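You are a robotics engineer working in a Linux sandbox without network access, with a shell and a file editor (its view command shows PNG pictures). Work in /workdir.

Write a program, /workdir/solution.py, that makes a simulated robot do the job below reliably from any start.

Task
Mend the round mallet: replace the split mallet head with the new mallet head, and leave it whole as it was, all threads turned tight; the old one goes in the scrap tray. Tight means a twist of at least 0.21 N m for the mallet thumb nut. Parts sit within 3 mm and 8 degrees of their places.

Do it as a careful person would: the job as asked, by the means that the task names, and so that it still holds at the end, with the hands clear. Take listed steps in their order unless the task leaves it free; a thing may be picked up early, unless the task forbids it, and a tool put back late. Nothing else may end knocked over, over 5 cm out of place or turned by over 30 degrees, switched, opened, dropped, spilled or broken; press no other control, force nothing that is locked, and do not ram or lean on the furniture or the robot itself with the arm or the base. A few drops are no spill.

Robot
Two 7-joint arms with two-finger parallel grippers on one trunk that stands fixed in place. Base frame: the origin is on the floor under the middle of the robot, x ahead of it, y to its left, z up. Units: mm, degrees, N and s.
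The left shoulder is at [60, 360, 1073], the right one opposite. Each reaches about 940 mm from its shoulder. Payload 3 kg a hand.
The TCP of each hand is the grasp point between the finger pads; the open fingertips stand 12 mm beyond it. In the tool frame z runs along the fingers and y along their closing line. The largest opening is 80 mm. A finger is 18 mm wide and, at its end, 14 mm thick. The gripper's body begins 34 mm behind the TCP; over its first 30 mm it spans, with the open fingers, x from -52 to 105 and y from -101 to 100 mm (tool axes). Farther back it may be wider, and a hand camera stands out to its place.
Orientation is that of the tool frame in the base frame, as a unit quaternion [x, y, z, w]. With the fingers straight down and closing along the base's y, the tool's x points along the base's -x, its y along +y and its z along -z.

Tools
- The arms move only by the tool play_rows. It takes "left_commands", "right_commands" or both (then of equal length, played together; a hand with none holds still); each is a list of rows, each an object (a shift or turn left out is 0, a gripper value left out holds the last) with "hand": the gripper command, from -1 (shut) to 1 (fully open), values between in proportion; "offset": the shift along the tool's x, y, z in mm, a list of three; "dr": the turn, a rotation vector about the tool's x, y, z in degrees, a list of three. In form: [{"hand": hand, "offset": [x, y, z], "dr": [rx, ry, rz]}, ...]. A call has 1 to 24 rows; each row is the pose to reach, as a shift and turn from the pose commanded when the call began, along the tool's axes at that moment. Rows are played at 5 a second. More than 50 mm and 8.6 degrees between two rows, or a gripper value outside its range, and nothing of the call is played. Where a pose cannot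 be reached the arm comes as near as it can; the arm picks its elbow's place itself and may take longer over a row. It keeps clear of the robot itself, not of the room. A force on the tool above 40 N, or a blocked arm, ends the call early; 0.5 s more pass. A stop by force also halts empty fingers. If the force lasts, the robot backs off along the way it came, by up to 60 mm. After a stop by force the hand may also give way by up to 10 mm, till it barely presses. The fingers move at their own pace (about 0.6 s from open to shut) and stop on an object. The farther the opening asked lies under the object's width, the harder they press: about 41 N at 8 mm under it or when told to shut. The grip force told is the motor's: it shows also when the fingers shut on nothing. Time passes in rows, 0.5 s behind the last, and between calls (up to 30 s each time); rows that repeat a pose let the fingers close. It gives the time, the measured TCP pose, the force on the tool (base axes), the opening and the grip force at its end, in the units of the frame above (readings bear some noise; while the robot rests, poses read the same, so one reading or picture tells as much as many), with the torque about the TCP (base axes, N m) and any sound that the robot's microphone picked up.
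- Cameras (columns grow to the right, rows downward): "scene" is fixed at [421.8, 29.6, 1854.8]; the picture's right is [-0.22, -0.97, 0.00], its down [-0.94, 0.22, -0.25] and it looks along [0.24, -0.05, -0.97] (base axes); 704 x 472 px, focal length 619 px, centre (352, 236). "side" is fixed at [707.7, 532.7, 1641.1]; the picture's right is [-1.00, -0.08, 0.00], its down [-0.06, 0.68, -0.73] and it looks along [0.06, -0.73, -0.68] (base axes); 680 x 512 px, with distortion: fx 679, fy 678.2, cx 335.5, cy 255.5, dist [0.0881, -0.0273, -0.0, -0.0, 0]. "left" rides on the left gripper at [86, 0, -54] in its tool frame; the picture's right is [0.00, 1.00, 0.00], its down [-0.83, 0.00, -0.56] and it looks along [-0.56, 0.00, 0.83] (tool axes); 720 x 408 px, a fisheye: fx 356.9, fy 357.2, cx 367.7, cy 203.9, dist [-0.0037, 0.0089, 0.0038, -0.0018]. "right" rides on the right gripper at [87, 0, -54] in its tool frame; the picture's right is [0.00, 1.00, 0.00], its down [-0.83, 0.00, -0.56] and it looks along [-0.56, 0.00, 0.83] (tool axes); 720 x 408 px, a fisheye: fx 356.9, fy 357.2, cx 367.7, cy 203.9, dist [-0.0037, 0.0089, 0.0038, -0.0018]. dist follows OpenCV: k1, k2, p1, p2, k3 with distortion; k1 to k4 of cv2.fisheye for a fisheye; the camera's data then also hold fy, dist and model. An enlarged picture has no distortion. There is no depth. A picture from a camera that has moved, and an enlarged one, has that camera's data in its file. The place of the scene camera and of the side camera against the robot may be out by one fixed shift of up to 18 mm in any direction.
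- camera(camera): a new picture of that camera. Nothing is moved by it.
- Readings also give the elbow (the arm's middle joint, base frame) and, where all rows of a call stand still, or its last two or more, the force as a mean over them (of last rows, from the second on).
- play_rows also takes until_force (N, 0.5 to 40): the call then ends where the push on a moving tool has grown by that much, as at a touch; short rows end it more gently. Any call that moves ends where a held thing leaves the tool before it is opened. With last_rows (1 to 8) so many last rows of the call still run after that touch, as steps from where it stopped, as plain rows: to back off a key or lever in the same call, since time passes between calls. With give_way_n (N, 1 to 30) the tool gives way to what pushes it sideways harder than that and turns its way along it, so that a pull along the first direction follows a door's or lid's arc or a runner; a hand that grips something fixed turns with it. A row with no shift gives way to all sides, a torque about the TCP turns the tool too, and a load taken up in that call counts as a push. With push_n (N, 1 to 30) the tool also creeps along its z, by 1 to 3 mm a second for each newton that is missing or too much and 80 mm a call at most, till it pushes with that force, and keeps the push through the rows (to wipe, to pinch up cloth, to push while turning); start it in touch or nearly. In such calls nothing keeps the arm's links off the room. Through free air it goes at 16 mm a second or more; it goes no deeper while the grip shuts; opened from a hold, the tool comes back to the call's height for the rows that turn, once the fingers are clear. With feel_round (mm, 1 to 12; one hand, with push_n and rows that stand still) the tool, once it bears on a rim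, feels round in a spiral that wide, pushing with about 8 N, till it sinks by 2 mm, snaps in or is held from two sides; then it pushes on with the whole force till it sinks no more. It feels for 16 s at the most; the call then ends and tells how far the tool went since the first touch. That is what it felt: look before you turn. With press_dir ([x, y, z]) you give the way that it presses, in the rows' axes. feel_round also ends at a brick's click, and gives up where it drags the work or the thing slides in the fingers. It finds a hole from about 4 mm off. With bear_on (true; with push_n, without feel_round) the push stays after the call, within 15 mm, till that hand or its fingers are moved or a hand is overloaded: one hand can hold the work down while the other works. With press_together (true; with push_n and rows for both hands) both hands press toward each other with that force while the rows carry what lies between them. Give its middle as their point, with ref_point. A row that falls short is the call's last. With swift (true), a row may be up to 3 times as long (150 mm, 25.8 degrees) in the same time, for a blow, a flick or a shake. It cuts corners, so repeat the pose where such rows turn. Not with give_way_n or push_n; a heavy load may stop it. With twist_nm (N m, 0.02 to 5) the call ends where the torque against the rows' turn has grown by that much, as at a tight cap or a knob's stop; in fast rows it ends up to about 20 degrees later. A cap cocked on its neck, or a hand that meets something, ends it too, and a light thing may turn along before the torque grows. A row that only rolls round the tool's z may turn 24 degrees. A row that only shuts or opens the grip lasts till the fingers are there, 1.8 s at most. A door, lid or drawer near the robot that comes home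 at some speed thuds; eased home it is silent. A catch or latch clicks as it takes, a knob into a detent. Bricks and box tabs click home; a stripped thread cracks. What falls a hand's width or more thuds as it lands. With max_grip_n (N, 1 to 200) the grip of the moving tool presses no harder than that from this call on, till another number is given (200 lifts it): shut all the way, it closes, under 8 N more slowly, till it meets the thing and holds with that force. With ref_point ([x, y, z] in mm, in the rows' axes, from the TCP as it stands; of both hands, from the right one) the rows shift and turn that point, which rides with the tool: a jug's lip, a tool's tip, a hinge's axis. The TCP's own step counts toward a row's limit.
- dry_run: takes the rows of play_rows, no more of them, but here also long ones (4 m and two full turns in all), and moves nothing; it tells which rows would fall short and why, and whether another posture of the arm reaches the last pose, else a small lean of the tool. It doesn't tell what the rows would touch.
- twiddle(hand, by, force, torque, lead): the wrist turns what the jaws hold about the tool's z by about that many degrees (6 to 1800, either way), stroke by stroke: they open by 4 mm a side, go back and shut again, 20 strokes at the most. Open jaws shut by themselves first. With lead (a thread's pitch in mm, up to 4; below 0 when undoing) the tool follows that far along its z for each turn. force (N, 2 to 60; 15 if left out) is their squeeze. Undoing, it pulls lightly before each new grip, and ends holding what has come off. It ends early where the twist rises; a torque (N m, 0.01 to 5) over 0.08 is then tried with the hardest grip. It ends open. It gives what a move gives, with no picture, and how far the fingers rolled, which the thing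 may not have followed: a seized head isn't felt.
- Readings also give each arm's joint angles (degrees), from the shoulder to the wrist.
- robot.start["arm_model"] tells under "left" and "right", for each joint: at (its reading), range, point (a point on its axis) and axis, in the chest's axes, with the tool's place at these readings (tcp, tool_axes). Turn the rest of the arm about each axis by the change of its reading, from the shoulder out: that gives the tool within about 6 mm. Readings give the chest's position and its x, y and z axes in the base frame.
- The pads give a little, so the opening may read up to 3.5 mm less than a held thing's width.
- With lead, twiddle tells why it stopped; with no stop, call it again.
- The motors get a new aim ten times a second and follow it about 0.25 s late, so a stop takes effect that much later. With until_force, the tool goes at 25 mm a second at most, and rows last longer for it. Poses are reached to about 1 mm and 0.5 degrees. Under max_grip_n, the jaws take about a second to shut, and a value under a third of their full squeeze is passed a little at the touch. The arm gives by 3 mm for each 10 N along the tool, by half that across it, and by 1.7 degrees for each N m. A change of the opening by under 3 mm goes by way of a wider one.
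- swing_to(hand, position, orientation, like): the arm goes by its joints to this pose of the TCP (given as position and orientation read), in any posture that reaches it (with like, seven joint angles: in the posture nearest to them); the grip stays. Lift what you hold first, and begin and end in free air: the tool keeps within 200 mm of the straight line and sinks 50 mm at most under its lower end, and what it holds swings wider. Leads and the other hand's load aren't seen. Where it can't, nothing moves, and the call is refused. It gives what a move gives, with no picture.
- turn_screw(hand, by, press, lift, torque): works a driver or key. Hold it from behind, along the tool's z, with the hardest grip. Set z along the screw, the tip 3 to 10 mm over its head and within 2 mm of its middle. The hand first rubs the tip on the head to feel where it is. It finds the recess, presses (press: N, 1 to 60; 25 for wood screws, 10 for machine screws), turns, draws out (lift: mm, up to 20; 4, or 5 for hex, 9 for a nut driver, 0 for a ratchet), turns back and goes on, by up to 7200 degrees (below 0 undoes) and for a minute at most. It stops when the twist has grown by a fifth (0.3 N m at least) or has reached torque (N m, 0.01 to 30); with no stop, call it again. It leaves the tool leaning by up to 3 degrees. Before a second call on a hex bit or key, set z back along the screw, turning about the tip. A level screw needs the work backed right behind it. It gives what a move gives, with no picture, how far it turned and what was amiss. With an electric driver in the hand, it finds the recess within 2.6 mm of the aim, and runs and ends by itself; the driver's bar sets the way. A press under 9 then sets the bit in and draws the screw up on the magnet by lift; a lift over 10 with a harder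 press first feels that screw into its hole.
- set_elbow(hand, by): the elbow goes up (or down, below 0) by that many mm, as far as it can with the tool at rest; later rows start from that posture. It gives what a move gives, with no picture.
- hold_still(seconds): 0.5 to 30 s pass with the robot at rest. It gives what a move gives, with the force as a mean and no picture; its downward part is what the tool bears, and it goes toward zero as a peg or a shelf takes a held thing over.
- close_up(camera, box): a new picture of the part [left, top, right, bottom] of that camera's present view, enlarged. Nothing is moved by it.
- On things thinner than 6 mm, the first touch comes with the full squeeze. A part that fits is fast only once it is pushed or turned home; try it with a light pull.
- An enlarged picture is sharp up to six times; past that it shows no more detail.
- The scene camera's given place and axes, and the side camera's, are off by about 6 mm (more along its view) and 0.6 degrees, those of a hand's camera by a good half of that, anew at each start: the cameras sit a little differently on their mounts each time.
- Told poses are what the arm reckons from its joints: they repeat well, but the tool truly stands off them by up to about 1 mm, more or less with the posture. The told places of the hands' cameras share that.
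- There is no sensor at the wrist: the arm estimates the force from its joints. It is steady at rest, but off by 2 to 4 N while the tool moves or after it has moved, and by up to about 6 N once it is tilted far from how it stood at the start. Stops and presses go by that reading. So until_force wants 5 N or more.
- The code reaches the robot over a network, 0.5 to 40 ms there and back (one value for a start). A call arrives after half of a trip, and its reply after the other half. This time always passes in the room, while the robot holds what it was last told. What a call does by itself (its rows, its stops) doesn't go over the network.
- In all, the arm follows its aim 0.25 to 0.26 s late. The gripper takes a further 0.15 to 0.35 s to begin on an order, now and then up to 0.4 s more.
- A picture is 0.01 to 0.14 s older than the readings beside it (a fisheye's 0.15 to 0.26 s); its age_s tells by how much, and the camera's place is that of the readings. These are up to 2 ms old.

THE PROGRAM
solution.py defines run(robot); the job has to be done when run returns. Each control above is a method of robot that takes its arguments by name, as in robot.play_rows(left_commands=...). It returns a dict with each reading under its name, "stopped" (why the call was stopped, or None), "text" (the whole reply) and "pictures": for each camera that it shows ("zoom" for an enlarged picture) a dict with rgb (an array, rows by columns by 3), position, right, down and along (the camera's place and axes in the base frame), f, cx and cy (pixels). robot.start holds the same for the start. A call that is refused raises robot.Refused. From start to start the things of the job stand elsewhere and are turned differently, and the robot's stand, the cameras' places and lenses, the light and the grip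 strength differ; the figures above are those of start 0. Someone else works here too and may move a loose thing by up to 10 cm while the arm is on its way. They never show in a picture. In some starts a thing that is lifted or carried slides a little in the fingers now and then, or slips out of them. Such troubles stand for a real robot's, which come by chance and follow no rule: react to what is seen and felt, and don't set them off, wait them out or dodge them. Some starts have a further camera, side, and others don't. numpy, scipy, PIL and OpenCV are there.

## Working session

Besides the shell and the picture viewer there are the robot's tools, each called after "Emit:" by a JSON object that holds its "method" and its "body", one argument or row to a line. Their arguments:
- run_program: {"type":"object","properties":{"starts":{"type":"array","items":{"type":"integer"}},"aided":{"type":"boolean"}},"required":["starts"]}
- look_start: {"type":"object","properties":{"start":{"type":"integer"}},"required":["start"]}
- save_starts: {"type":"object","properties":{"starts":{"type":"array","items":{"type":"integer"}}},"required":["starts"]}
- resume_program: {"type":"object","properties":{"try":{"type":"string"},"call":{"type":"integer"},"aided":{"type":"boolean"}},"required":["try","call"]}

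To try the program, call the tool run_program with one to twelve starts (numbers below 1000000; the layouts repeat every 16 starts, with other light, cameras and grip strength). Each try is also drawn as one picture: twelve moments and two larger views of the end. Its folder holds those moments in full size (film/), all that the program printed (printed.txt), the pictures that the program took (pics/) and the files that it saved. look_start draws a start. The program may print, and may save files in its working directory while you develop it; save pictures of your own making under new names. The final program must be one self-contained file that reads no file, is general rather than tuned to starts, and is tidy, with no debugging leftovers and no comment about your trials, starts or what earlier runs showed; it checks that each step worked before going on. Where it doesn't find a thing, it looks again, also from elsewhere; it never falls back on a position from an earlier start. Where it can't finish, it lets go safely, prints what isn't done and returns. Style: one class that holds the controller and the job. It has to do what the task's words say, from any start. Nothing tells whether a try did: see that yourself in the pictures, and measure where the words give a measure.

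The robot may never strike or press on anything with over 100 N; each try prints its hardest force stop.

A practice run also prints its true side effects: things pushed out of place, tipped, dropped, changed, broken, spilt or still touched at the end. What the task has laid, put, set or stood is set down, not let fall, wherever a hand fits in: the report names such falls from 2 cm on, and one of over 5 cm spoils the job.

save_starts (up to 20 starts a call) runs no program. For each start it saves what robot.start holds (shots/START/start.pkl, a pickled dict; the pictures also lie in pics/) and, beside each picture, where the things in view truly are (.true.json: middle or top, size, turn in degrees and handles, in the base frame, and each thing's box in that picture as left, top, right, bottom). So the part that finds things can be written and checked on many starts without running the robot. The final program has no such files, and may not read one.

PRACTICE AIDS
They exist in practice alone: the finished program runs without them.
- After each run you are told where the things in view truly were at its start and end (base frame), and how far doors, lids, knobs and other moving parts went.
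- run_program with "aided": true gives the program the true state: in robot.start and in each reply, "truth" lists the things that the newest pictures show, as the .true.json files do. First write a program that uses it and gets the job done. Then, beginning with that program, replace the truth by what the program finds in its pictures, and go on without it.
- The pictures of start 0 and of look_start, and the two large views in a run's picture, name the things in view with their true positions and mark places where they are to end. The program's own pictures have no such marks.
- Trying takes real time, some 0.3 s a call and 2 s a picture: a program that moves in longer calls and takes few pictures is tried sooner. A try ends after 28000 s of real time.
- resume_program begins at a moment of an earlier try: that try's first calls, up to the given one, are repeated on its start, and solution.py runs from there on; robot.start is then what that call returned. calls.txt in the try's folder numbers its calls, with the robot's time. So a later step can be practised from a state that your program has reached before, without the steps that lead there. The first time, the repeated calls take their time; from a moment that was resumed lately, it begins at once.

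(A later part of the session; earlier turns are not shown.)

```bash
cd /workdir && wc -l src/*.py && cat src/a_vision.py
```

```text
  412 src/a_vision.py
  841 src/b_job.py
   71 src/z_trace.py
 1324 total
"""Mend the round mallet: swap the split head for the new one and tighten the thumb nut.

Every part is a turned piece. It is spotted by its colour, and then placed exactly by laying
the outline of its section on the edges in a picture. Units: mm, degrees, N and N m.
"""
from contextlib import suppress
from functools import partial
from itertools import pairwise

import cv2
import numpy as np
from scipy.spatial.distance import cdist
from scipy.spatial.transform import Rotation

UP = np.array([0.0, 0.0, 1.0])

# Half sections of the parts, as (radius, height over the part's foot).
HEAD = [(8.4, 2.8), (25.2, 2.8), (28.6, 58.3), (22.1, 58.3), (22.1, 70.3), (20.6, 72), (8.4, 72)]
SECTION = {
    "handle": [(0, -6), (18, -6), (18, 0), (8.1, 0), (8.1, 62.5), (5, 65.5), (4.05, 65.5),
               (4.05, 97.4), (3.05, 99), (0, 99)],
    "split head": HEAD,
    "new head": HEAD,
    "hoop": [(22.4, 0.8), (28.5, 0.8), (28.5, 11.8), (27.1, 13.5), (22.4, 13.5)],
    "washer": [(4.4, 0.9), (21.25, 0.9), (21.25, 8.9), (17.2, 12), (4.4, 12)],
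    "nut": [(4.3, 0), (9, 0), (9, 4), (15.05, 4), (15.05, 12.7), (14.25, 14), (4.3, 14)],
}
RADIUS = {part: max(r for r, _ in section) for part, section in SECTION.items()}
HEIGHT = {part: max(z for _, z in section) for part, section in SECTION.items()}
STUD_TIP = [np.array([(0, 86), (4.05, 86), *SECTION["handle"][-3:]], float)]

# Heights on the mallet count from the top of the handle's collar.
SEAT = {"handle": 0, "split head": 0, "new head": 0, "hoop": 58, "washer": 72, "nut": 84}
BENCH_BELOW_COLLAR = 116
BLOCK_RADIUS, BLOCK_HEIGHT = 52, 50
TRAY_SIZE, TRAY_WALL, TRAY_FLOOR = (110, 130, 30), 3, 4

# The nut's thread: its pitch, and how far over its seat the nut comes free.
PITCH, THREAD = 1.25, 8.1
RUN_DOWN_TWIST, TIGHT_TWISTS = 0.25, (0.32, 0.32, 0.28)

# Where a part is gripped: the lowest height that the fingertips may reach, and its width there.
GRIP = {"split head": (58.3, 44.2), "new head": (58.3, 44.2), "hoop": (0, 57), "washer": (0, 42), "nut": (0, 30)}
OPENING = {part: 2 * RADIUS[part] + 18 for part in GRIP}

# The push that counts as a touch, and where a part is aimed in turn if it catches on the stud:
# (ahead, aside) as the hand's camera sees it, which judges distance worst.
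TOUCH = 7
AIMS = [(0, 0), (1.2, 0), (-1.2, 0), (0.6, 1), (-0.6, -1), (-0.6, 1), (0.6, -1), (2.4, 0), (-2.4, 0)]

# The arms. SENSE tells which way the last joint runs when the tool rolls about its z.
SENSE = {"left": -1, "right": 1}
ROLL_RANGE, EASY_ROLLS = (-188, 100), range(-165, 90, 15)
UPPER_ARM, FOREARM, WRIST_OFFSET, TOOL_LENGTH = 327, 393, 88, 207
FULL_STRETCH = 705
FINGERTIP = 12.4
HAND_BOX = ((-52, -101, -100), (105, 101, -34))
ELBOW_PLAY = 12
REST_JOINTS = [-10, -32, -10, 122, -5, 89, -18]
FOREARM_BALLS = [(384, 0, 65), (320, 0, 60), (260, 5, 58), (200, 40, 48), (150, 72, 36), (100, 85, 36),
                 (50, 88, 42), (0, 85, 50), (0, 25, 56), (0, -12, 56)]

# Colours against that of the bench: hue as (log R/G, log G/B), its spread, log G, its spread.
BRASS = ((0.11, 0.82), 0.17, -0.3, 1.1)
COLOUR = {
    "bench": ((0.02, 0.01), 0.11, -0.15, 0.8),
    "tray": ((-0.42, -0.45), 0.13, -0.6, 1.1),
    "split head": ((-0.08, -0.09), 0.12, -0.9, 0.55),
    "new head": ((0.40, 0.16), 0.14, -0.9, 0.9),
    "washer": ((-0.14, -0.16), 0.06, -0.3, 0.9),
    "hoop": BRASS,
    "nut": BRASS,
}

# How clear the edges under a part's outline are at least when the part is there.
CLEAR = {"handle": 0.33, "split head": 0.35, "new head": 0.39, "hoop": 0.45, "washer": 0.45, "nut": 0.47}

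# What a thing looks like: level rings (height, inner radius, outer radius, weight) that have its
# colour where the weight is positive and lack it where the weight is negative.
HEAD_RINGS = [(72, 10, 20, 0.5), (8, 0, 22, 0.5), (36, 44, 56, -0.9)]
RINGS = {
    "mallet": [(98, 5, 14, 0.5), (71, 23, 28, 0.5), (84, 17, 21, -0.3), (71, 34, 42, -0.8)],
    "split head": HEAD_RINGS,
    "new head": HEAD_RINGS,
    "hoop": [(13, 23, 28, 1.0), (7, 0, 14, -0.6), (7, 36, 44, -0.8)],
    "washer": [(12, 6, 17, 1.0), (6, 28, 36, -0.9)],
    "nut": [(14, 5, 14, 1.0), (8, 22, 30, -1.0)],
}

# The map of the work place: cells of CELL mm over the reach of the arms.
CELL = 2.5
MAP = np.stack(np.meshgrid(np.arange(300, 1050, CELL), np.arange(-560, 560, CELL), indexing="ij"), -1)


def unit(v):
    return v / (np.linalg.norm(v, axis=-1, keepdims=True) + 1e-12)


def apart(a, b):
    """Level distance between points."""
    return np.linalg.norm(np.asarray(a)[..., :2] - np.asarray(b)[..., :2], axis=-1)


def turn_between(a, b):
    """The least rotation that takes direction a to direction b."""
    normal = np.cross(a, b)
    hinge = unit(normal) if normal.any() else np.array([1.0, 0.0, 0.0])
    return Rotation.from_rotvec(hinge * np.arctan2(np.linalg.norm(normal), a @ b)).as_matrix()


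def ring(centre, radius, count=16):
    angle = np.linspace(0, 2 * np.pi, count, endpoint=False)
    return centre + radius * np.stack([np.cos(angle), np.sin(angle), 0 * angle], -1)


def project(pic, points):
    """Pixels (column, row) at which a picture shows points of the base frame."""
    c = (points - pic["position"]) @ np.array([pic["right"], pic["down"], pic["along"]]).T
    if pic.get("model") == "fisheye":
        r = np.hypot(c[..., 0], c[..., 1]) + 1e-9
        angle = np.arctan2(r, c[..., 2])
        s = angle * np.polyval([*pic["dist"][::-1], 1], angle ** 2) / r
    else:
        s = 1 / np.maximum(c[..., 2], 1.0)
        if pic.get("model"):
            k1, k2, _, _, k3 = pic["dist"]
            s = s * np.polyval([k3, k2, k1, 1], np.minimum((c[..., :2] ** 2).sum(-1) * s * s, 1.0))
    return np.stack([pic["cx"] + pic["f"] * c[..., 0] * s,
                     pic["cy"] + pic.get("fy", pic["f"]) * c[..., 1] * s], -1)


def sample(image, pixels):
    """Values of an image at an array of pixels, 0 outside it."""
    grid = pixels.reshape(len(pixels), -1, 2).astype(np.float32)
    return cv2.remap(image, grid, None, cv2.INTER_LINEAR).reshape(*pixels.shape[:-1], *image.shape[2:])


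def tints(rgb):
    log = np.log(cv2.GaussianBlur(rgb.astype(np.float32), (0, 0), 0.8) + 4)
    return np.stack([log[..., 0] - log[..., 1], log[..., 1] - log[..., 2], log[..., 1]], -1)


def bench_tint(rgb):
    """The bench's colour under this camera and light: the warmest of the large, light areas."""
    t = tints(rgb).reshape(-1, 3)[::7]
    warmth = t[:, 0] + t[:, 1]
    wood = (abs(t[:, 0] - t[:, 1]) < 0.15) & (warmth < 0.8) & (t[:, 2] > np.percentile(t[:, 2], 35))
    if wood.any():
        t, warmth = t[wood], warmth[wood]
    level = np.percentile(warmth, 88, method="nearest")
    for _ in range(4):
        alike = abs(warmth - level) < 0.08
        level = np.median(warmth[alike])
    return np.median(t[alike], axis=0)


def likeness(pic, thing):
    """How well each pixel has the colour of a thing, paler or stronger, from 0 to 1."""
    hue, hue_spread, light, light_spread = COLOUR[thing]
    seen = pic["tints"]
    strength = np.clip(seen[..., :2] @ hue / np.dot(hue, hue), 0.65, 1.3)
    distance = (((seen[..., :2] - strength[..., None] * hue) / hue_spread) ** 2).sum(-1)
    distance += ((seen[..., 2] - light) / light_spread) ** 2
    return (1 / (1 + distance ** 2)).astype(np.float32)


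def from_above(pic, image, z):
    """An image of a picture laid out on the map, for things at height z."""
    return sample(image, project(pic, np.dstack([MAP, np.full(MAP.shape[:2], z)])))


def kernel_cells(reach):
    steps = np.arange(-int(reach / CELL) - 1, int(reach / CELL) + 2) * CELL
    return np.stack(np.meshgrid(steps, steps, indexing="ij"), -1)


def mean_over(image, mask):
    return cv2.filter2D(image, -1, (mask / mask.sum()).astype(np.float32), borderType=cv2.BORDER_CONSTANT)


def ring_scores(pic, image, rings, z):
    """For each cell of the map, how well a thing with its foot there at height z fits the colours."""
    score = 0
    for height, inner, outer, weight in rings:
        r = np.linalg.norm(kernel_cells(outer), axis=-1)
        score = score + weight * mean_over(from_above(pic, image, z + height), (r >= inner) & (r <= outer))
    return score


def peaks(score, z, count, least):
    """The best separate cells of a map of scores, as (score, point)."""
    found, score = [], score.copy()
    while len(found) < count and score.max() > least:
        cell = np.unravel_index(score.argmax(), score.shape)
        found.append((score[cell], np.append(MAP[cell], z)))
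        score[apart(MAP, MAP[cell]) < 35] = 0
    return found


def tray_in(pic, bench, allowed):
    """The best fit of a blue rectangle among the allowed cells, as (score, middle, yaw)."""
    blue = from_above(pic, likeness(pic, "tray"), bench + TRAY_SIZE[2] / 2)
    cells, best = kernel_cells(110), (0.0, None, 0.0)
    for yaw in range(0, 180, 6):
        along = cells @ Rotation.from_euler("z", yaw, degrees=True).as_matrix()[:2, :2]
        outside = (np.abs(along) - np.array(TRAY_SIZE[:2]) / 2).max(-1)
        score = allowed * (mean_over(blue, (outside < 0) & (outside > -20))
                           - mean_over(blue, (outside > 2) & (outside < 16)))
        for value, middle in peaks(score, bench, 1, best[0]):
            best = (value, middle, yaw)
    return best


def tray_points(middle, yaw):
    """Points on the tray's rim, and points under its floor."""
    steps = np.linspace(-0.5, 0.5, 9)
    points = np.array([(x, y, 1 if 0.5 in (abs(x), abs(y)) else -1) for x in steps for y in steps])
    return middle + points * TRAY_SIZE @ rotation(yaw * UP).T


def solid(parts):
    """Sections of parts as they sit on the mallet, or of one part on its own foot."""
    return [np.array(SECTION[part], float) + [0, SEAT[part] - SEAT[parts[0]]] for part in parts]


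def outline(shape, eye, arc=4.0, per_arc=5):
    """Short arcs of the rims and flanks of a turned shape that can be seen from a point.

    All in the shape's own frame; gives points and tangents as (arcs, per_arc, 3).
    """
    points, tangents = [], []
    distance, bearing = np.hypot(eye[0], eye[1]), np.arctan2(eye[1], eye[0])
    inside_arc = (np.arange(per_arc) + 0.5) / per_arc
    body = np.zeros((600, 160), np.uint8)
    for section in shape:
        cv2.fillPoly(body, [np.round((section + [0, 20]) * 4).astype(np.int32)], 1)
        for (r, z), (r2, z2) in zip(section, np.roll(section, -1, 0)):
            if r > 0:
                count = max(14, int(2 * np.pi * r / arc))
                a = bearing + 2 * np.pi * (np.arange(count)[:, None] + inside_arc) / count
                points.append(np.stack([r * np.cos(a), r * np.sin(a), z + 0 * a], -1))
                tangents.append(np.stack([-np.sin(a), np.cos(a), 0 * a], -1))
            if z2 - z < 3:
                continue
            graze = (r + (r2 - r) / (z2 - z) * (eye[2] - z)) / max(distance, 1e-6)
            if abs(graze) < 1:
                count = max(1, int((z2 - z) / arc))
                share = (np.arange(count)[:, None] + inside_arc)[..., None] / count
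                for a in bearing + np.arccos(graze) * np.array([1, -1]):
                    low, high = np.array([[r, r, z], [r2, r2, z2]]) * [np.cos(a), np.sin(a), 1]
                    points.append(low + share * (high - low))
                    tangents.append(np.broadcast_to(unit(high - low), points[-1].shape))
    points, tangents = np.concatenate(points), np.concatenate(tangents)
    ends = points[:, [0, -1], None]
    rays = ends + unit(eye - ends) * np.r_[np.arange(0.3, 6, 0.4), np.arange(6, 110, 2.0)][:, None]
    columns = np.minimum(np.hypot(rays[..., 0], rays[..., 1]) * 4 + 0.5, 159).astype(int)
    rows = np.clip((rays[..., 2] + 20) * 4 + 0.5, 0, 599).astype(int)
    seen = ~cv2.erode(body, np.ones((3, 3), np.uint8))[rows, columns].any(axis=(1, 2))
    return points[seen], tangents[seen]


def in_view(pic, points):
    """Which points lie in the picture, behind neither the fingers nor what they hold."""
    pixels = project(pic, points)
    free = pic.get("free", np.ones(pic["rgb"].shape[:2], np.float32))
    seen = sample(free, pixels) > 0.99
    if "tool" in pic:
        tcp, axes, opening = pic["tool"]
        local, eye = (points - tcp) @ axes, (pic["position"] - tcp) @ axes
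        rays = local[..., None, :] + (eye - local)[..., None, :] * np.linspace(0, 0.9, 50)[:, None]
        beside = np.abs(rays[..., 1]) - opening / 2
        seen &= ~((np.abs(rays[..., 0]) < 11) & (rays[..., 2] < 13) & (beside > -1.5) & (beside < 28)).any(-1)
    return seen


def fit(pic, shape, foot, axis=UP, shift=3.0, tilt=0.0):
    """Lay the outline of a shape on the edges in a picture.

    shift (one value or x, y, z) and tilt tell how far off the given pose may be. Trial poses are
    drawn round the best one so far, ever closer and against ever sharper edges. Gives the foot,
    the axis, and how clear the edges under the outline are, from 0 to 1.
    """
    random = np.random.default_rng(0)
    doubt = np.r_[np.broadcast_to(shift, 3), tilt, tilt] + 1e-6
    moved, top, clearness = np.zeros(5), max(s[:, 1].max() for s in shape), 0.0
    offsets = np.arange(-41, 42)
    for blur in np.geomspace(max(doubt.max() / 4, 0.3), 0.06, 9):
        axes, pivot = turn_between(UP, axis), foot + top * axis
        points, tangents = outline(shape, (pic["position"] - foot) @ axes)
        points, tangents = foot + points @ axes.T, tangents @ axes.T
        seen = in_view(pic, points[:, [0, -1]]).all(1)
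        if seen.sum() < 15:
            return foot, axis, 0.0
        points, tangents, middles = points[seen], tangents[seen], points[seen][:, 2]
        pixels = project(pic, points)
        normals = unit(project(pic, points + 0.1 * tangents) - pixels)[..., ::-1] * [1, -1]
        per_mm = np.linalg.norm(project(pic, pivot + pic["right"]) - project(pic, pivot))
        step = max(0.7, blur * per_mm / 2)
        tone = cv2.GaussianBlur(pic["tone"], (0, 0), max(0.7, step * 0.6))
        across = sample(tone, pixels[:, :, None] + normals[:, :, None] * step * offsets[:, None]).mean(1)
        edge = np.linalg.norm(across[:, 2:] - across[:, :-2], axis=-1)
        edge = edge / (edge + 0.12)
        motions = [*np.eye(3), *(np.radians(np.cross(e, middles - pivot)) for e in axes.T[:2])]
        gain = np.array([((project(pic, middles + 0.1 * m) - pixels[:, 2]) * normals[:, 2]).sum(-1)
                         for m in motions]) * 10 / step
        stiffness = gain @ gain.T / len(edge) * (step / per_mm / blur / 4) ** 2 + np.diag(doubt ** -2)
        trials = random.normal(size=(3000, 5)) @ np.linalg.inv(np.linalg.cholesky(stiffness))
        trials *= random.uniform(0.1, 1, (3000, 1))
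        spots = np.stack(np.broadcast_arrays(trials @ gain + 40, np.arange(len(edge))), -1)
        scores = sample(edge, spots).mean(1)
        best = np.argsort(0.004 * (((moved + trials) / doubt) ** 2).sum(1) - scores)[:12]
        near = best[np.abs((trials[best] - trials[best[0]]) @ gain).mean(1) < 2]
        change, clearness = trials[near].mean(0), scores[best[0]]
        axis = Rotation.from_rotvec(axes[:, :2] @ change[3:], degrees=True).apply(axis)
        foot, moved = pivot + change[:3] - top * axis, moved + change
    return foot, axis, float(clearness)


def has_colour(pic, part, foot, axis=UP):
    """Whether the picture shows the part's colour where the part would be in this pose."""
    points = ring(HEIGHT[part] / 2 * UP, (SECTION[part][-1][0] + RADIUS[part]) / 2, 24)
    points = foot + points @ turn_between(UP, axis).T + 3 * UP
    points = points[in_view(pic, points)]
    return len(points) > 0 and sample(likeness(pic, part), project(pic, points)).mean() > 0.25


def lies(axis):
    return abs(axis[2]) < 0.6


def under(part, foot, axis):
    """The point under a part's middle that is level with its lowest edge."""
    radii, heights = np.transpose(SECTION[part])
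    lowest = (heights * axis[2] - radii * np.linalg.norm(axis[:2])).min() if abs(axis[2]) < 1 else \
        min(0, HEIGHT[part] * axis[2])
    return foot + np.append(axis[:2] * HEIGHT[part] / 2, lowest)


def grasp_point(part, foot, axis, upright):
    """The TCP at which to grip a part: the fingertips' lowest corner stays just clear of what is under it."""
    middle = foot + axis * HEIGHT[part] / 2
    if lies(axis):
        return middle
    return middle + (GRIP[part][0] - HEIGHT[part] / 2 + 1.5 - FINGERTIP * upright[2] + 9 * abs(upright[0])) * UP


def rotation(vector):
    return Rotation.from_rotvec(vector, degrees=True).as_matrix()


def turn_of(matrix):
    return Rotation.from_matrix(matrix).as_rotvec(degrees=True)


def bearing_of(v):
    return np.degrees(np.arctan2(v[1], v[0]))


def other_hand(hand):
    return "left" if hand == "right" else "right"


def frame(x, z):
    """Axes with this z, and their x as near to this one as can be."""
    y = unit(np.cross(z, x))
    return np.stack([np.cross(y, z), y, z], -1)


def tool_axes(yaw, upright=-UP):
    """Axes of a tool that faces this way, leant so that its own direction `upright` points up."""
    axes = rotation(yaw * UP) @ np.diag([-1.0, 1.0, -1.0])
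    return turn_between(axes @ upright, UP) @ axes


def wrist_of(shoulder, tcp, axes):
    """The wrist's middle, the forearm's direction and the wrist's axis, with the elbow up."""
    flange, forearm = tcp - TOOL_LENGTH * axes[:, 2], unit(shoulder - tcp)
    for _ in range(3):
        hinge = unit(np.cross(axes[:, 2], forearm))
        wrist = flange + WRIST_OFFSET * np.cross(hinge, axes[:, 2])
        back, span = unit(shoulder - wrist), np.linalg.norm(shoulder - wrist)
        bend = np.arccos(min(1, (FOREARM ** 2 + span ** 2 - UPPER_ARM ** 2) / (2 * FOREARM * span))) + 0.2
        forearm = np.cos(bend) * back + np.sin(bend) * unit(UP - back[2] * back)
    return wrist, forearm, hinge


def box_distance(points, low, high):
    beyond = np.maximum(low - points, points - high)
    return (np.linalg.norm(np.maximum(beyond, 0), axis=1) + np.minimum(beyond.max(1), 0)).min()


def clearance(shoulder, tcp, axes, opening, points, bench):
    """The least distance from fingers, hand, wrist and forearm to any of the points, or hand to bench."""
    wrist, forearm, hinge = wrist_of(shoulder, tcp, axes)
    inward = hinge * np.sign(shoulder[1])
    balls = [(wrist + back * forearm + side * inward, radius + ELBOW_PLAY) for back, side, radius in FOREARM_BALLS]
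    balls += [(tcp - back * axes[:, 2], 55) for back in (128, 170, 205, 245)]
    centres, radii = map(np.array, zip(*balls))
    local, span = (points - tcp) @ axes, opening / 2 + 24
    return min((cdist(points, centres) - radii).min(), box_distance(local, *HAND_BOX),
               box_distance(local, (-10, -span, -34), (10, span, FINGERTIP)),
               tcp[2] + (HAND_BOX * axes[2]).min(0).sum() - bench)


def column(foot, radius, height):
    """Points on an upright cylinder."""
    return np.concatenate([np.vstack([foot + z * UP, ring(foot + z * UP, radius, 12)])
                           for z in np.arange(height, 0, -18)])


def disc(radius):
    return (np.linalg.norm(kernel_cells(radius), axis=-1) <= radius).astype(np.uint8)
```

```bash
cd /workdir && sed -n 1,420p src/b_job.py
```

```text
class MalletRepair:
    """Drives the robot through the job. A step that did not work raises RuntimeError."""

    def __init__(self, robot):
        self.robot = robot
        self.state = robot.start
        chest, chest_axes = np.array(self.state["chest position"]), np.array(self.state["chest axes"])
        self.shoulder = {hand: chest + np.array(self.state["arm_model"][hand]["point"][1]) @ chest_axes
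                         for hand in SENSE}
        self.first_pose = {hand: self.pose(hand) for hand in SENSE}
        self.lens = dict(self.state["pictures"])
        self.tint = {camera: bench_tint(pic["rgb"]) for camera, pic in self.lens.items()}
        self.offset = {camera: np.zeros(3) for camera in self.lens}
        self.touched = {}       # for each calibrated hand, the collar's height as it felt it
        self.hand = None        # the hand at work; the other one is parked
        self.load = None        # what it holds: (part, foot, axis), in tool axes
        self.collar = None      # the middle of the top of the handle's collar
        self.bench = None       # the height of the bench
        self.mounted = ["handle", "split head", "hoop", "washer", "nut"]
        self.raised = 0.0       # how far the topmost of these stands over its seat
        self.loose = {}         # (foot, axis) of the parts on the bench and in the tray
        self.lost = None        # a part that may have fallen, and so may rest any way up
        self.missed = np.zeros(MAP.shape[:2])
        self.tray = None        # (middle, yaw)
        self.on_bench = np.ones(MAP.shape[:2], bool)
        self.room = np.zeros(MAP.shape[:2])
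        self.clutter = np.zeros((0, 3))

    # Moving

    def pose(self, hand=None):
        hand = hand or self.hand
        return (np.array(self.state[hand + "_position"], float),
                Rotation.from_quat(self.state[hand + "_orientation"]).as_matrix())

    def reading(self, name):
        return self.state[f"{self.hand}_{name}"]

    def play(self, rows, opening=None, **options):
        """Play rows with the hand at work; gives why they were stopped, or None."""
        if opening is not None:
            rows = [dict(row, hand=opening / 40 - 1) for row in rows]
        self.state = self.robot.play_rows(**{self.hand + "_commands": rows}, **options)
        return self.state["stopped"]

    def grip(self, opening):
        self.play([{}], opening)

    def follow(self, poses, step=40.0, **options):
        """Pass through poses, by at most `step` a row; gives why it was stopped, or None."""
        poses = list(poses)
        for _ in range(8):
            start, start_axes = tcp, axes = self.pose()
            rows = []
            while poses and len(rows) < 21:
                shift, turn = poses[0][0] - tcp, turn_of(axes.T @ poses[0][1])
                left = np.ceil(max(np.linalg.norm(shift) / step, np.linalg.norm(turn) / 8, 1))
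                tcp, axes = tcp + shift / left, axes @ rotation(turn / left)
                rows.append({"offset": ((tcp - start) @ start_axes).tolist(),
                             "dr": turn_of(start_axes.T @ axes).tolist()})
                if left == 1:
                    poses.pop(0)
            stopped = self.play(rows if poses else rows + rows[-1:], **options)
            if stopped or not poses:
                return stopped
        return "the arm makes no headway"

    def go(self, tcp, axes=None, via=(), within=2.0, **options):
        """Move through free air, and correct the pose once if it is missed."""
        axes = self.pose()[1] if axes is None else axes
        for poses, allowed in (([*via, (tcp, axes)], within), ([(tcp, axes)], within + 3)):
            stopped = self.follow(poses, **options)
            if stopped:
                raise RuntimeError(stopped)
            if np.linalg.norm(self.pose()[0] - tcp) < allowed:
                return
        raise RuntimeError("the arm does not reach its pose")

    def feel_to(self, tcp, axes, step=2.5):
        """Move slowly to a pose till something is met; gives how far short of it that was, or None."""
        stopped = self.follow([(tcp, axes)], step=step, until_force=TOUCH)
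        if self.load and not self.holds():
            raise RuntimeError(f"the {self.load[0]} has left the fingers")
        return np.linalg.norm(self.pose()[0] - tcp) if stopped else None

    def reach(self, tcp, axes):
        """Bring the open fingers round a part."""
        if (self.feel_to(tcp, axes, step=4) or 0) > 3:
            raise RuntimeError("the fingers met something on their way")

    def roll(self, angle, opening=None, press=0.0, step=24.0, **options):
        """Set the grip, then roll the tool about its z; gives why it was stopped, or None."""
        count, shift = int(np.ceil(abs(angle) / step)), [0, 0, press]
        rows = [{}] + [{"offset": shift}] * bool(press)
        rows += [{"offset": shift, "dr": [0, 0, angle * k / count]} for k in range(1, count + 1)]
        return self.play(rows, opening, **options)

    def roll_to(self, joint):
        """The roll that brings the last joint to this angle."""
        return SENSE[self.hand] * (joint - self.reading("joint angles")[6])

    def safe_height(self):
        """The TCP's height at which the hand and its load clear the mallet."""
        if self.collar is None:
            return self.pose()[0][2]
        hang = np.linalg.norm(self.load[1]) if self.load else 0
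        return self.collar[2] + HEIGHT["handle"] + 22 + max(hang, 24)

    def highest(self, tcp, axes):
        """The point over this one that is as near to the safe height as the arm reaches."""
        shoulder = self.shoulder[self.hand]
        wrist = wrist_of(shoulder, tcp, axes)[0]
        spare = shoulder[2] + np.sqrt(max(FULL_STRETCH ** 2 - apart(wrist, shoulder) ** 2, 0)) - wrist[2]
        return tcp + max(0, min(spare, self.safe_height() - tcp[2])) * UP

    def rise(self):
        tcp, axes = self.pose()
        top = self.highest(tcp, axes)
        if top[2] > tcp[2] + 2:
            self.go(top, within=5, step=20)

    def travel(self, tcp, axes, **options):
        """Rise, and cross over to a pose above tcp, turning the way that the last joint allows."""
        self.rise()
        start, start_axes = self.pose()
        shoulder = self.shoulder[self.hand]
        swing = bearing_of(tcp - shoulder) - bearing_of(start - shoulder)
        turn = bearing_of(axes[:, 1]) - bearing_of(start_axes[:, 1])
        joint = self.reading("joint angles")[6]
        turn = min(turn + 360 * np.arange(-2, 3),
                   key=lambda t: abs(joint + SENSE[self.hand] * (swing - t) - np.mean(ROLL_RANGE)))
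        lean = turn_of((rotation(turn * UP) @ start_axes).T @ axes)
        count = int(max(apart(start, tcp) / 36, abs(turn) / 7.5)) + 1
        poses = []
        for share in np.arange(1, count + 1) / count:
            turned = rotation(share * turn * UP) @ start_axes @ rotation(share * lean)
            poses.append((self.highest(start + share * (tcp - start), turned), turned))
        self.go(*poses[-1], via=poses[:-1], **options)

    def rest_pose(self):
        """Aside, out of the other arm's way and the scene camera's view."""
        shoulder = self.shoulder[self.hand]
        return shoulder + [350, np.sign(shoulder[1]) * 160, 180], tool_axes(0)

    def elbow_is_up(self):
        return abs(self.reading("joint angles")[2]) < 40

    def retreat(self):
        """Go to the rest pose, and there into the posture that the clearances assume."""
        tcp, axes = self.rest_pose()
        self.travel(tcp, axes, within=10)
        if not self.elbow_is_up():
            with suppress(self.robot.Refused):
                self.state = self.robot.swing_to(hand=self.hand, position=tcp.tolist(), like=REST_JOINTS,
                                                 orientation=Rotation.from_matrix(axes).as_quat().tolist())

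    def park(self):
        if self.hand:
            self.retreat()
            self.hand = None

    def switch_to(self, hand):
        if hand != self.hand:
            self.park()
            self.hand = hand

    def use(self, hand=None):
        """Work with this hand, or with the one nearer to the mallet."""
        self.switch_to(hand or min(SENSE, key=lambda side: apart(self.shoulder[side], self.collar)))
        if self.hand not in self.touched:
            self.calibrate()

    def over_mallet(self):
        self.use()
        self.travel(self.collar, tool_axes(bearing_of(self.collar - self.shoulder[self.hand])))

    def holds(self, part=None):
        """Whether the fingers stand as wide as the load, or this part, is."""
        part = part or self.load[0]
        return GRIP[part][1] - 4 < self.reading("gripper_width") < 2 * RADIUS[part] + 2

    # Seeing

    def picture(self, camera, around=None):
        """A new picture; an enlarged one if points are given that it has to show."""
        tcp, axes = self.pose(camera) if camera in SENSE else (np.zeros(3), np.eye(3))
        shift = axes @ self.offset[camera]
        if around is None:
            pic = dict(self.robot.camera(camera=camera)["pictures"][camera])
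            self.tint[camera] = bench_tint(pic["rgb"])
        else:
            first, first_axes = self.first_pose.get(camera, (tcp, axes))
            pixels = project(self.lens[camera], first + (around - shift - tcp) @ axes @ first_axes.T)
            size = np.array(self.lens[camera]["rgb"].shape[1::-1])
            side = np.clip(np.ptp(pixels, axis=0).max() + 10, 90, size.min())
            corner = np.clip((pixels.min(0) + pixels.max(0) - side) / 2, 0, size - side)
            box = [int(v) for v in (*corner, *(corner + side))]
            pic = dict(self.robot.close_up(camera=camera, box=box)["pictures"]["zoom"])
        pic.update(camera=camera, position=np.array(pic["position"]) + shift,
                   tints=tints(pic["rgb"]) - self.tint[camera], tone=np.log(pic["rgb"].astype(np.float32) + 20))
        if camera in SENSE:
            pic["tool"] = (tcp, axes, self.state[camera + "_gripper_width"])
        return pic

    def views(self):
        """Pictures of the work place: the scene camera's, then a hand's from one place after another."""
        self.park()
        yield self.picture("scene")
        for hand in SENSE:
            for ahead, inward in ((480, 260), (600, 200), (520, 60)):
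                self.switch_to(hand)
                shoulder = self.shoulder[hand]
                self.travel(shoulder + [ahead, -np.sign(shoulder[1]) * inward, 170], tool_axes(0), within=5)
                yield self.picture(hand)

    def spot_mallet(self, pic, heights, allowed=1):
        """The collar of the whole mallet as a picture and an enlargement show it, or None."""
        brass = likeness(pic, "nut")
        found = [peak for z in heights
                 for peak in peaks(allowed * ring_scores(pic, brass, RINGS["mallet"], z), z, 2, 0.4)]
        for _, collar in sorted(found, key=lambda peak: -peak[0])[:4]:
            zoom = self.picture(pic["camera"], column(collar, 50, 115))
            ray = unit(collar + HEIGHT["handle"] * UP - pic["position"])
            fits = [fit(zoom, solid(self.mounted), collar + depth * ray, shift=(5, 5, 10))
                    for depth in (-40, -20, 0, 20, 40)]
            collar, _, clearness = max(fits, key=lambda f: f[2])
            if clearness > 0.5 and has_colour(zoom, "nut", collar + SEAT["nut"] * UP):
                return collar
        return None

    def spot_tray(self, pic):
        """Look for the tray; a known place is given up only for a clear or a much better fit."""
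        allowed, enough = self.on_bench, 0.5
        if self.tray:
            off = apart(MAP, self.tray[0])
            allowed, enough = allowed & (off < 130), np.clip(tray_in(pic, self.bench, off < 8)[0] + 0.15, 0.5, 0.77)
        score, middle, yaw = tray_in(pic, self.bench, allowed)
        there = score > enough and in_view(pic, tray_points(middle, yaw)).all()
        if there:
            self.tray = (middle, yaw)
        return there

    def spot(self, pic, part):
        """Look for a loose part, near its place if that is known; gives whether it is there."""
        known = {other: under(other, *pose) for other, pose in self.loose.items()}
        place = known.pop(part, None)
        allowed = self.on_bench & (place is None or apart(MAP, place) < 130)
        allowed &= ~self.hidden_by(pic, self.collar + np.arange(0, HEIGHT["handle"], 10)[:, None] * UP, 18)
        scores = allowed * ring_scores(pic, likeness(pic, part), RINGS[part], self.bench) - 0.2 * self.missed
        for _, point in peaks(scores, self.bench, 4, 0.3):
            if place is not None and apart(point, place) < 10:
                return True
            if all(apart(point, known[other]) > RADIUS[other] for other in known) and \
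                    self.see_loose(pic["camera"], part, point):
                return True
        return False

    def see_loose(self, camera, part, point):
        """Place a part that rests about here exactly, from an enlarged picture."""
        pic = self.picture(camera, column(point, RADIUS[part] + 22, HEIGHT[part] + 4))
        guesses, tilt = [UP], 0
        if part == self.lost:
            guesses, tilt = [UP, -UP, *(ring(0, 1, 12) if "head" in part else [])], 8
        fits = [fit(pic, solid([part]), point - under(part, 0, axis), axis, (5, 5, 2.5), tilt) for axis in guesses]
        foot, axis, clearness = max(fits, key=lambda f: f[2] + 0.015 * f[1][2])
        if abs(axis[2]) > np.cos(np.radians(8)):
            foot, axis = foot + (axis - np.sign(axis[2]) * UP) * HEIGHT[part] / 2, np.sign(axis[2]) * UP
        point = under(part, foot, axis)
        gap = point[2] - self.bench - TRAY_FLOOR * self.in_tray(point)
        there = clearness > CLEAR[part] - 0.07 and abs(gap) < 12 and has_colour(pic, part, foot, axis)
        if there:
            ray = point - pic["position"]
            self.loose[part] = (foot - ray * gap / ray[2], axis)
        return there

    def survey(self, thing):
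        """Find the tray or a loose part, looking from one place after another."""
        if not any(self.spot_tray(pic) if thing == "tray" else self.spot(pic, thing) for pic in self.views()):
            raise RuntimeError(f"the {thing} is nowhere to be seen")

    def look_round(self):
        """Look down from the hand; gives whether anything lies elsewhere than was thought."""
        def places():
            return [self.tray[0], *(foot for foot, _ in self.loose.values())]

        before, pic = places(), self.picture(self.hand)
        self.spot_tray(pic)
        for part in self.loose:
            if part != "split head" or part == self.lost:
                self.spot(pic, part)
        return (apart(before, places()) > 12).any()

    def hidden_by(self, pic, points, radius):
        """The cells of the map that balls round some points hide from a camera."""
        hidden, rays = np.zeros(MAP.shape[:2], np.uint8), points - pic["position"]
        for ray, stretch in zip(rays, (self.bench - pic["position"][2]) / rays[:, 2]):
            row, col = ((pic["position"] + stretch * ray)[:2] - MAP[0, 0]) / CELL
            if 0 < stretch < 10:
                cv2.circle(hidden, (int(col), int(row)), int(radius * stretch / CELL), 1, -1)
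        return hidden > 0

    def map_bench(self, pic):
        """Note where the bench is, and where it is bare; gives the cells that something covers."""
        arms = [np.linspace(a, b, 8) for hand in SENSE for a, b in pairwise(
            [self.shoulder[hand], self.state[hand + "_elbow"],
             wrist_of(self.shoulder[hand], *self.pose(hand))[0], self.pose(hand)[0] + 50 * UP])]
        seen = from_above(pic, np.ones(pic["rgb"].shape[:2], np.float32), self.bench) > 0.9
        seen &= ~self.hidden_by(pic, np.vstack(arms), 115)
        wood = seen & (cv2.blur(from_above(pic, likeness(pic, "bench"), self.bench), (3, 3)) > 0.4)
        _, labels, stats, _ = cv2.connectedComponentsWithStats(
            cv2.morphologyEx(wood.astype(np.uint8), cv2.MORPH_OPEN, disc(8)))
        if len(stats) < 2:
            raise RuntimeError("the bench is nowhere to be seen")
        bare = labels == 1 + stats[1:, cv2.CC_STAT_AREA].argmax()
        low, high = np.percentile(MAP[bare], [0.5, 99.5], axis=0)
        self.on_bench = ((MAP >= low) & (MAP <= high)).all(-1)
        self.room = CELL * cv2.distanceTransform(np.pad(bare, 1).astype(np.uint8), cv2.DIST_L2, 5)[1:-1, 1:-1]
        return self.on_bench & seen & ~bare

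    def map_clutter(self, pic, covered):
        """Take whatever large thing covers the bench, and has no part in the job, as tall."""
        covered = covered & ~self.hidden_by(pic, self.obstacles(), 22)
        tall = cv2.morphologyEx(covered.astype(np.uint8), cv2.MORPH_OPEN, disc(24))
        rim = MAP[tall > cv2.erode(tall, disc(CELL))][::4]
        self.clutter = np.array([(x, y, self.bench + z) for x, y in rim for z in range(20, 240, 40)]).reshape(-1, 3)

    def see_mallet(self, pic, parts=None):
        """Where the collar is, going by the handle and the parts on it."""
        collar, shift = self.collar, 5
        if self.hand in self.touched:
            collar, shift = np.append(collar[:2], self.touched[self.hand]), (2.5, 2.5, 0)
        collar, _, clearness = fit(pic, solid(parts or self.mounted), collar, shift=shift)
        if clearness < CLEAR["handle"]:
            raise RuntimeError("the mallet does not look as it should")
        return collar

    def mallet_picture(self):
        points = column(self.collar + 5 * UP, 36, HEIGHT["handle"])
        if self.load:
            tcp, axes = self.pose()
            part, foot, _ = self.load
            points = np.vstack([points, column(tcp + axes @ foot, RADIUS[part] + 3, HEIGHT[part] + 3)])
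        return self.picture(self.hand, points)

    def see_top(self, part, lifts=None):
        """Whether a part is the topmost on the mallet, about so far over its seat; notes how far."""
        pic = self.mallet_picture()
        below = [other for other in self.mounted if other != part]
        seat = self.collar + SEAT[part] * UP
        fits = [fit(pic, solid([part]), seat + lift * UP, shift=(1, 1, 2)) for lift in lifts or [self.raised]]
        foot, _, clearness = max(fits, key=lambda f: f[2] * (apart(f[0], seat) < 4))
        if clearness < CLEAR[part] or apart(foot, seat) > 4 or foot[2] < seat[2] - 4 or not has_colour(pic, part, foot):
            return False
        self.collar = self.see_mallet(pic, below + [part] if foot[2] < seat[2] + 2.5 else below)
        ray = foot - pic["position"]
        foot = foot + ray * ((self.collar - foot)[:2] @ ray[:2]) / (ray[:2] @ ray[:2])
        self.mounted, self.raised = below + [part], foot[2] - self.collar[2] - SEAT[part]
        return True

    def see_load(self, pic):
        """Measure how the part sits in the fingers, and mark what it hides in the picture."""
        part, foot, axis = self.load
        tcp, axes = self.pose()
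        foot, axis, clearness = fit(pic, solid([part]), tcp + axes @ foot, axes @ axis, shift=3.5, tilt=5)
        if not self.holds() or clearness < CLEAR[part]:
            raise RuntimeError(f"the {part} is not in the fingers as it should be")
        self.load = (part, (foot - tcp) @ axes, axis @ axes)
        rims = np.concatenate([ring(z * UP, r + 1.5) for r, z in SECTION[part]]) @ turn_between(UP, axis).T
        hull = cv2.convexHull(project(pic, foot + rims).astype(np.int32))
        pic["free"] = cv2.fillConvexPoly(np.ones(pic["rgb"].shape[:2], np.float32), hull, 0)

    def calibrate(self):
        """Find how far the hand's camera sits off its told place.

        Two looks at the mallet from opposite sides give the level part, a touch on the stud the rest.
        """
        hand = self.hand
        axes = tool_axes(bearing_of(self.collar - self.shoulder[hand]))
        if not self.touched:
            self.travel(self.collar + (HEIGHT["handle"] + 110) * UP, axes, within=5, opening=80)
            heights = self.collar[2] + np.array([-25, 0, 25])
            collar = self.spot_mallet(self.picture(hand), heights, apart(MAP, self.collar) < 80)
            if collar is None:
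                raise RuntimeError("the hand's camera does not find the mallet")
            self.collar = collar
        self.travel(self.collar, axes, opening=80)
        one = self.see_mallet(self.mallet_picture())
        self.roll(-180 * SENSE[hand])
        self.go(self.highest(self.collar, axes), rotation(180 * UP) @ axes)
        other, axes = self.see_mallet(self.mallet_picture()), self.pose()[1]
        collar = (one + other) / 2
        touch = collar + (HEIGHT["handle"] + FINGERTIP) * UP + 6 * axes[:, 1]
        self.go(touch + 9 * UP, opening=0)
        if self.feel_to(touch - 9 * UP, axes, step=1.5) is None:
            raise RuntimeError("the stud is not felt where it is seen")
        collar[2] = self.pose()[0][2] - FINGERTIP - HEIGHT["handle"]
        self.offset[hand] = (collar - other) @ axes
        self.collar, self.bench = collar, collar[2] - BENCH_BELOW_COLLAR
        self.touched[hand] = collar[2]
        self.rise()

    # Planning

    def obstacles(self, without=None):
        """Points on all that stands on the bench, apart from one part."""
        base = np.append(self.collar[:2], self.bench)
        columns = [(base, BLOCK_RADIUS, BLOCK_HEIGHT), (base, RADIUS["handle"], BENCH_BELOW_COLLAR),
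                   (base, 8, BENCH_BELOW_COLLAR + HEIGHT["handle"])]
        columns += [(base, RADIUS[part], BENCH_BELOW_COLLAR + SEAT[part] + HEIGHT[part]) for part in self.mounted[1:]]
        columns += [(foot, RADIUS[part], HEIGHT[part]) for part, (foot, _) in self.loose.items() if part != without]
        return np.vstack([*(column(*c) for c in columns), tray_points(*self.tray), self.clutter])

    def in_tray(self, foot):
        if self.tray is None:
            return False
        middle, yaw = self.tray
        return (np.abs((foot - middle) @ rotation(yaw * UP))[:2] < np.array(TRAY_SIZE[:2]) / 2 - 15).all()
```

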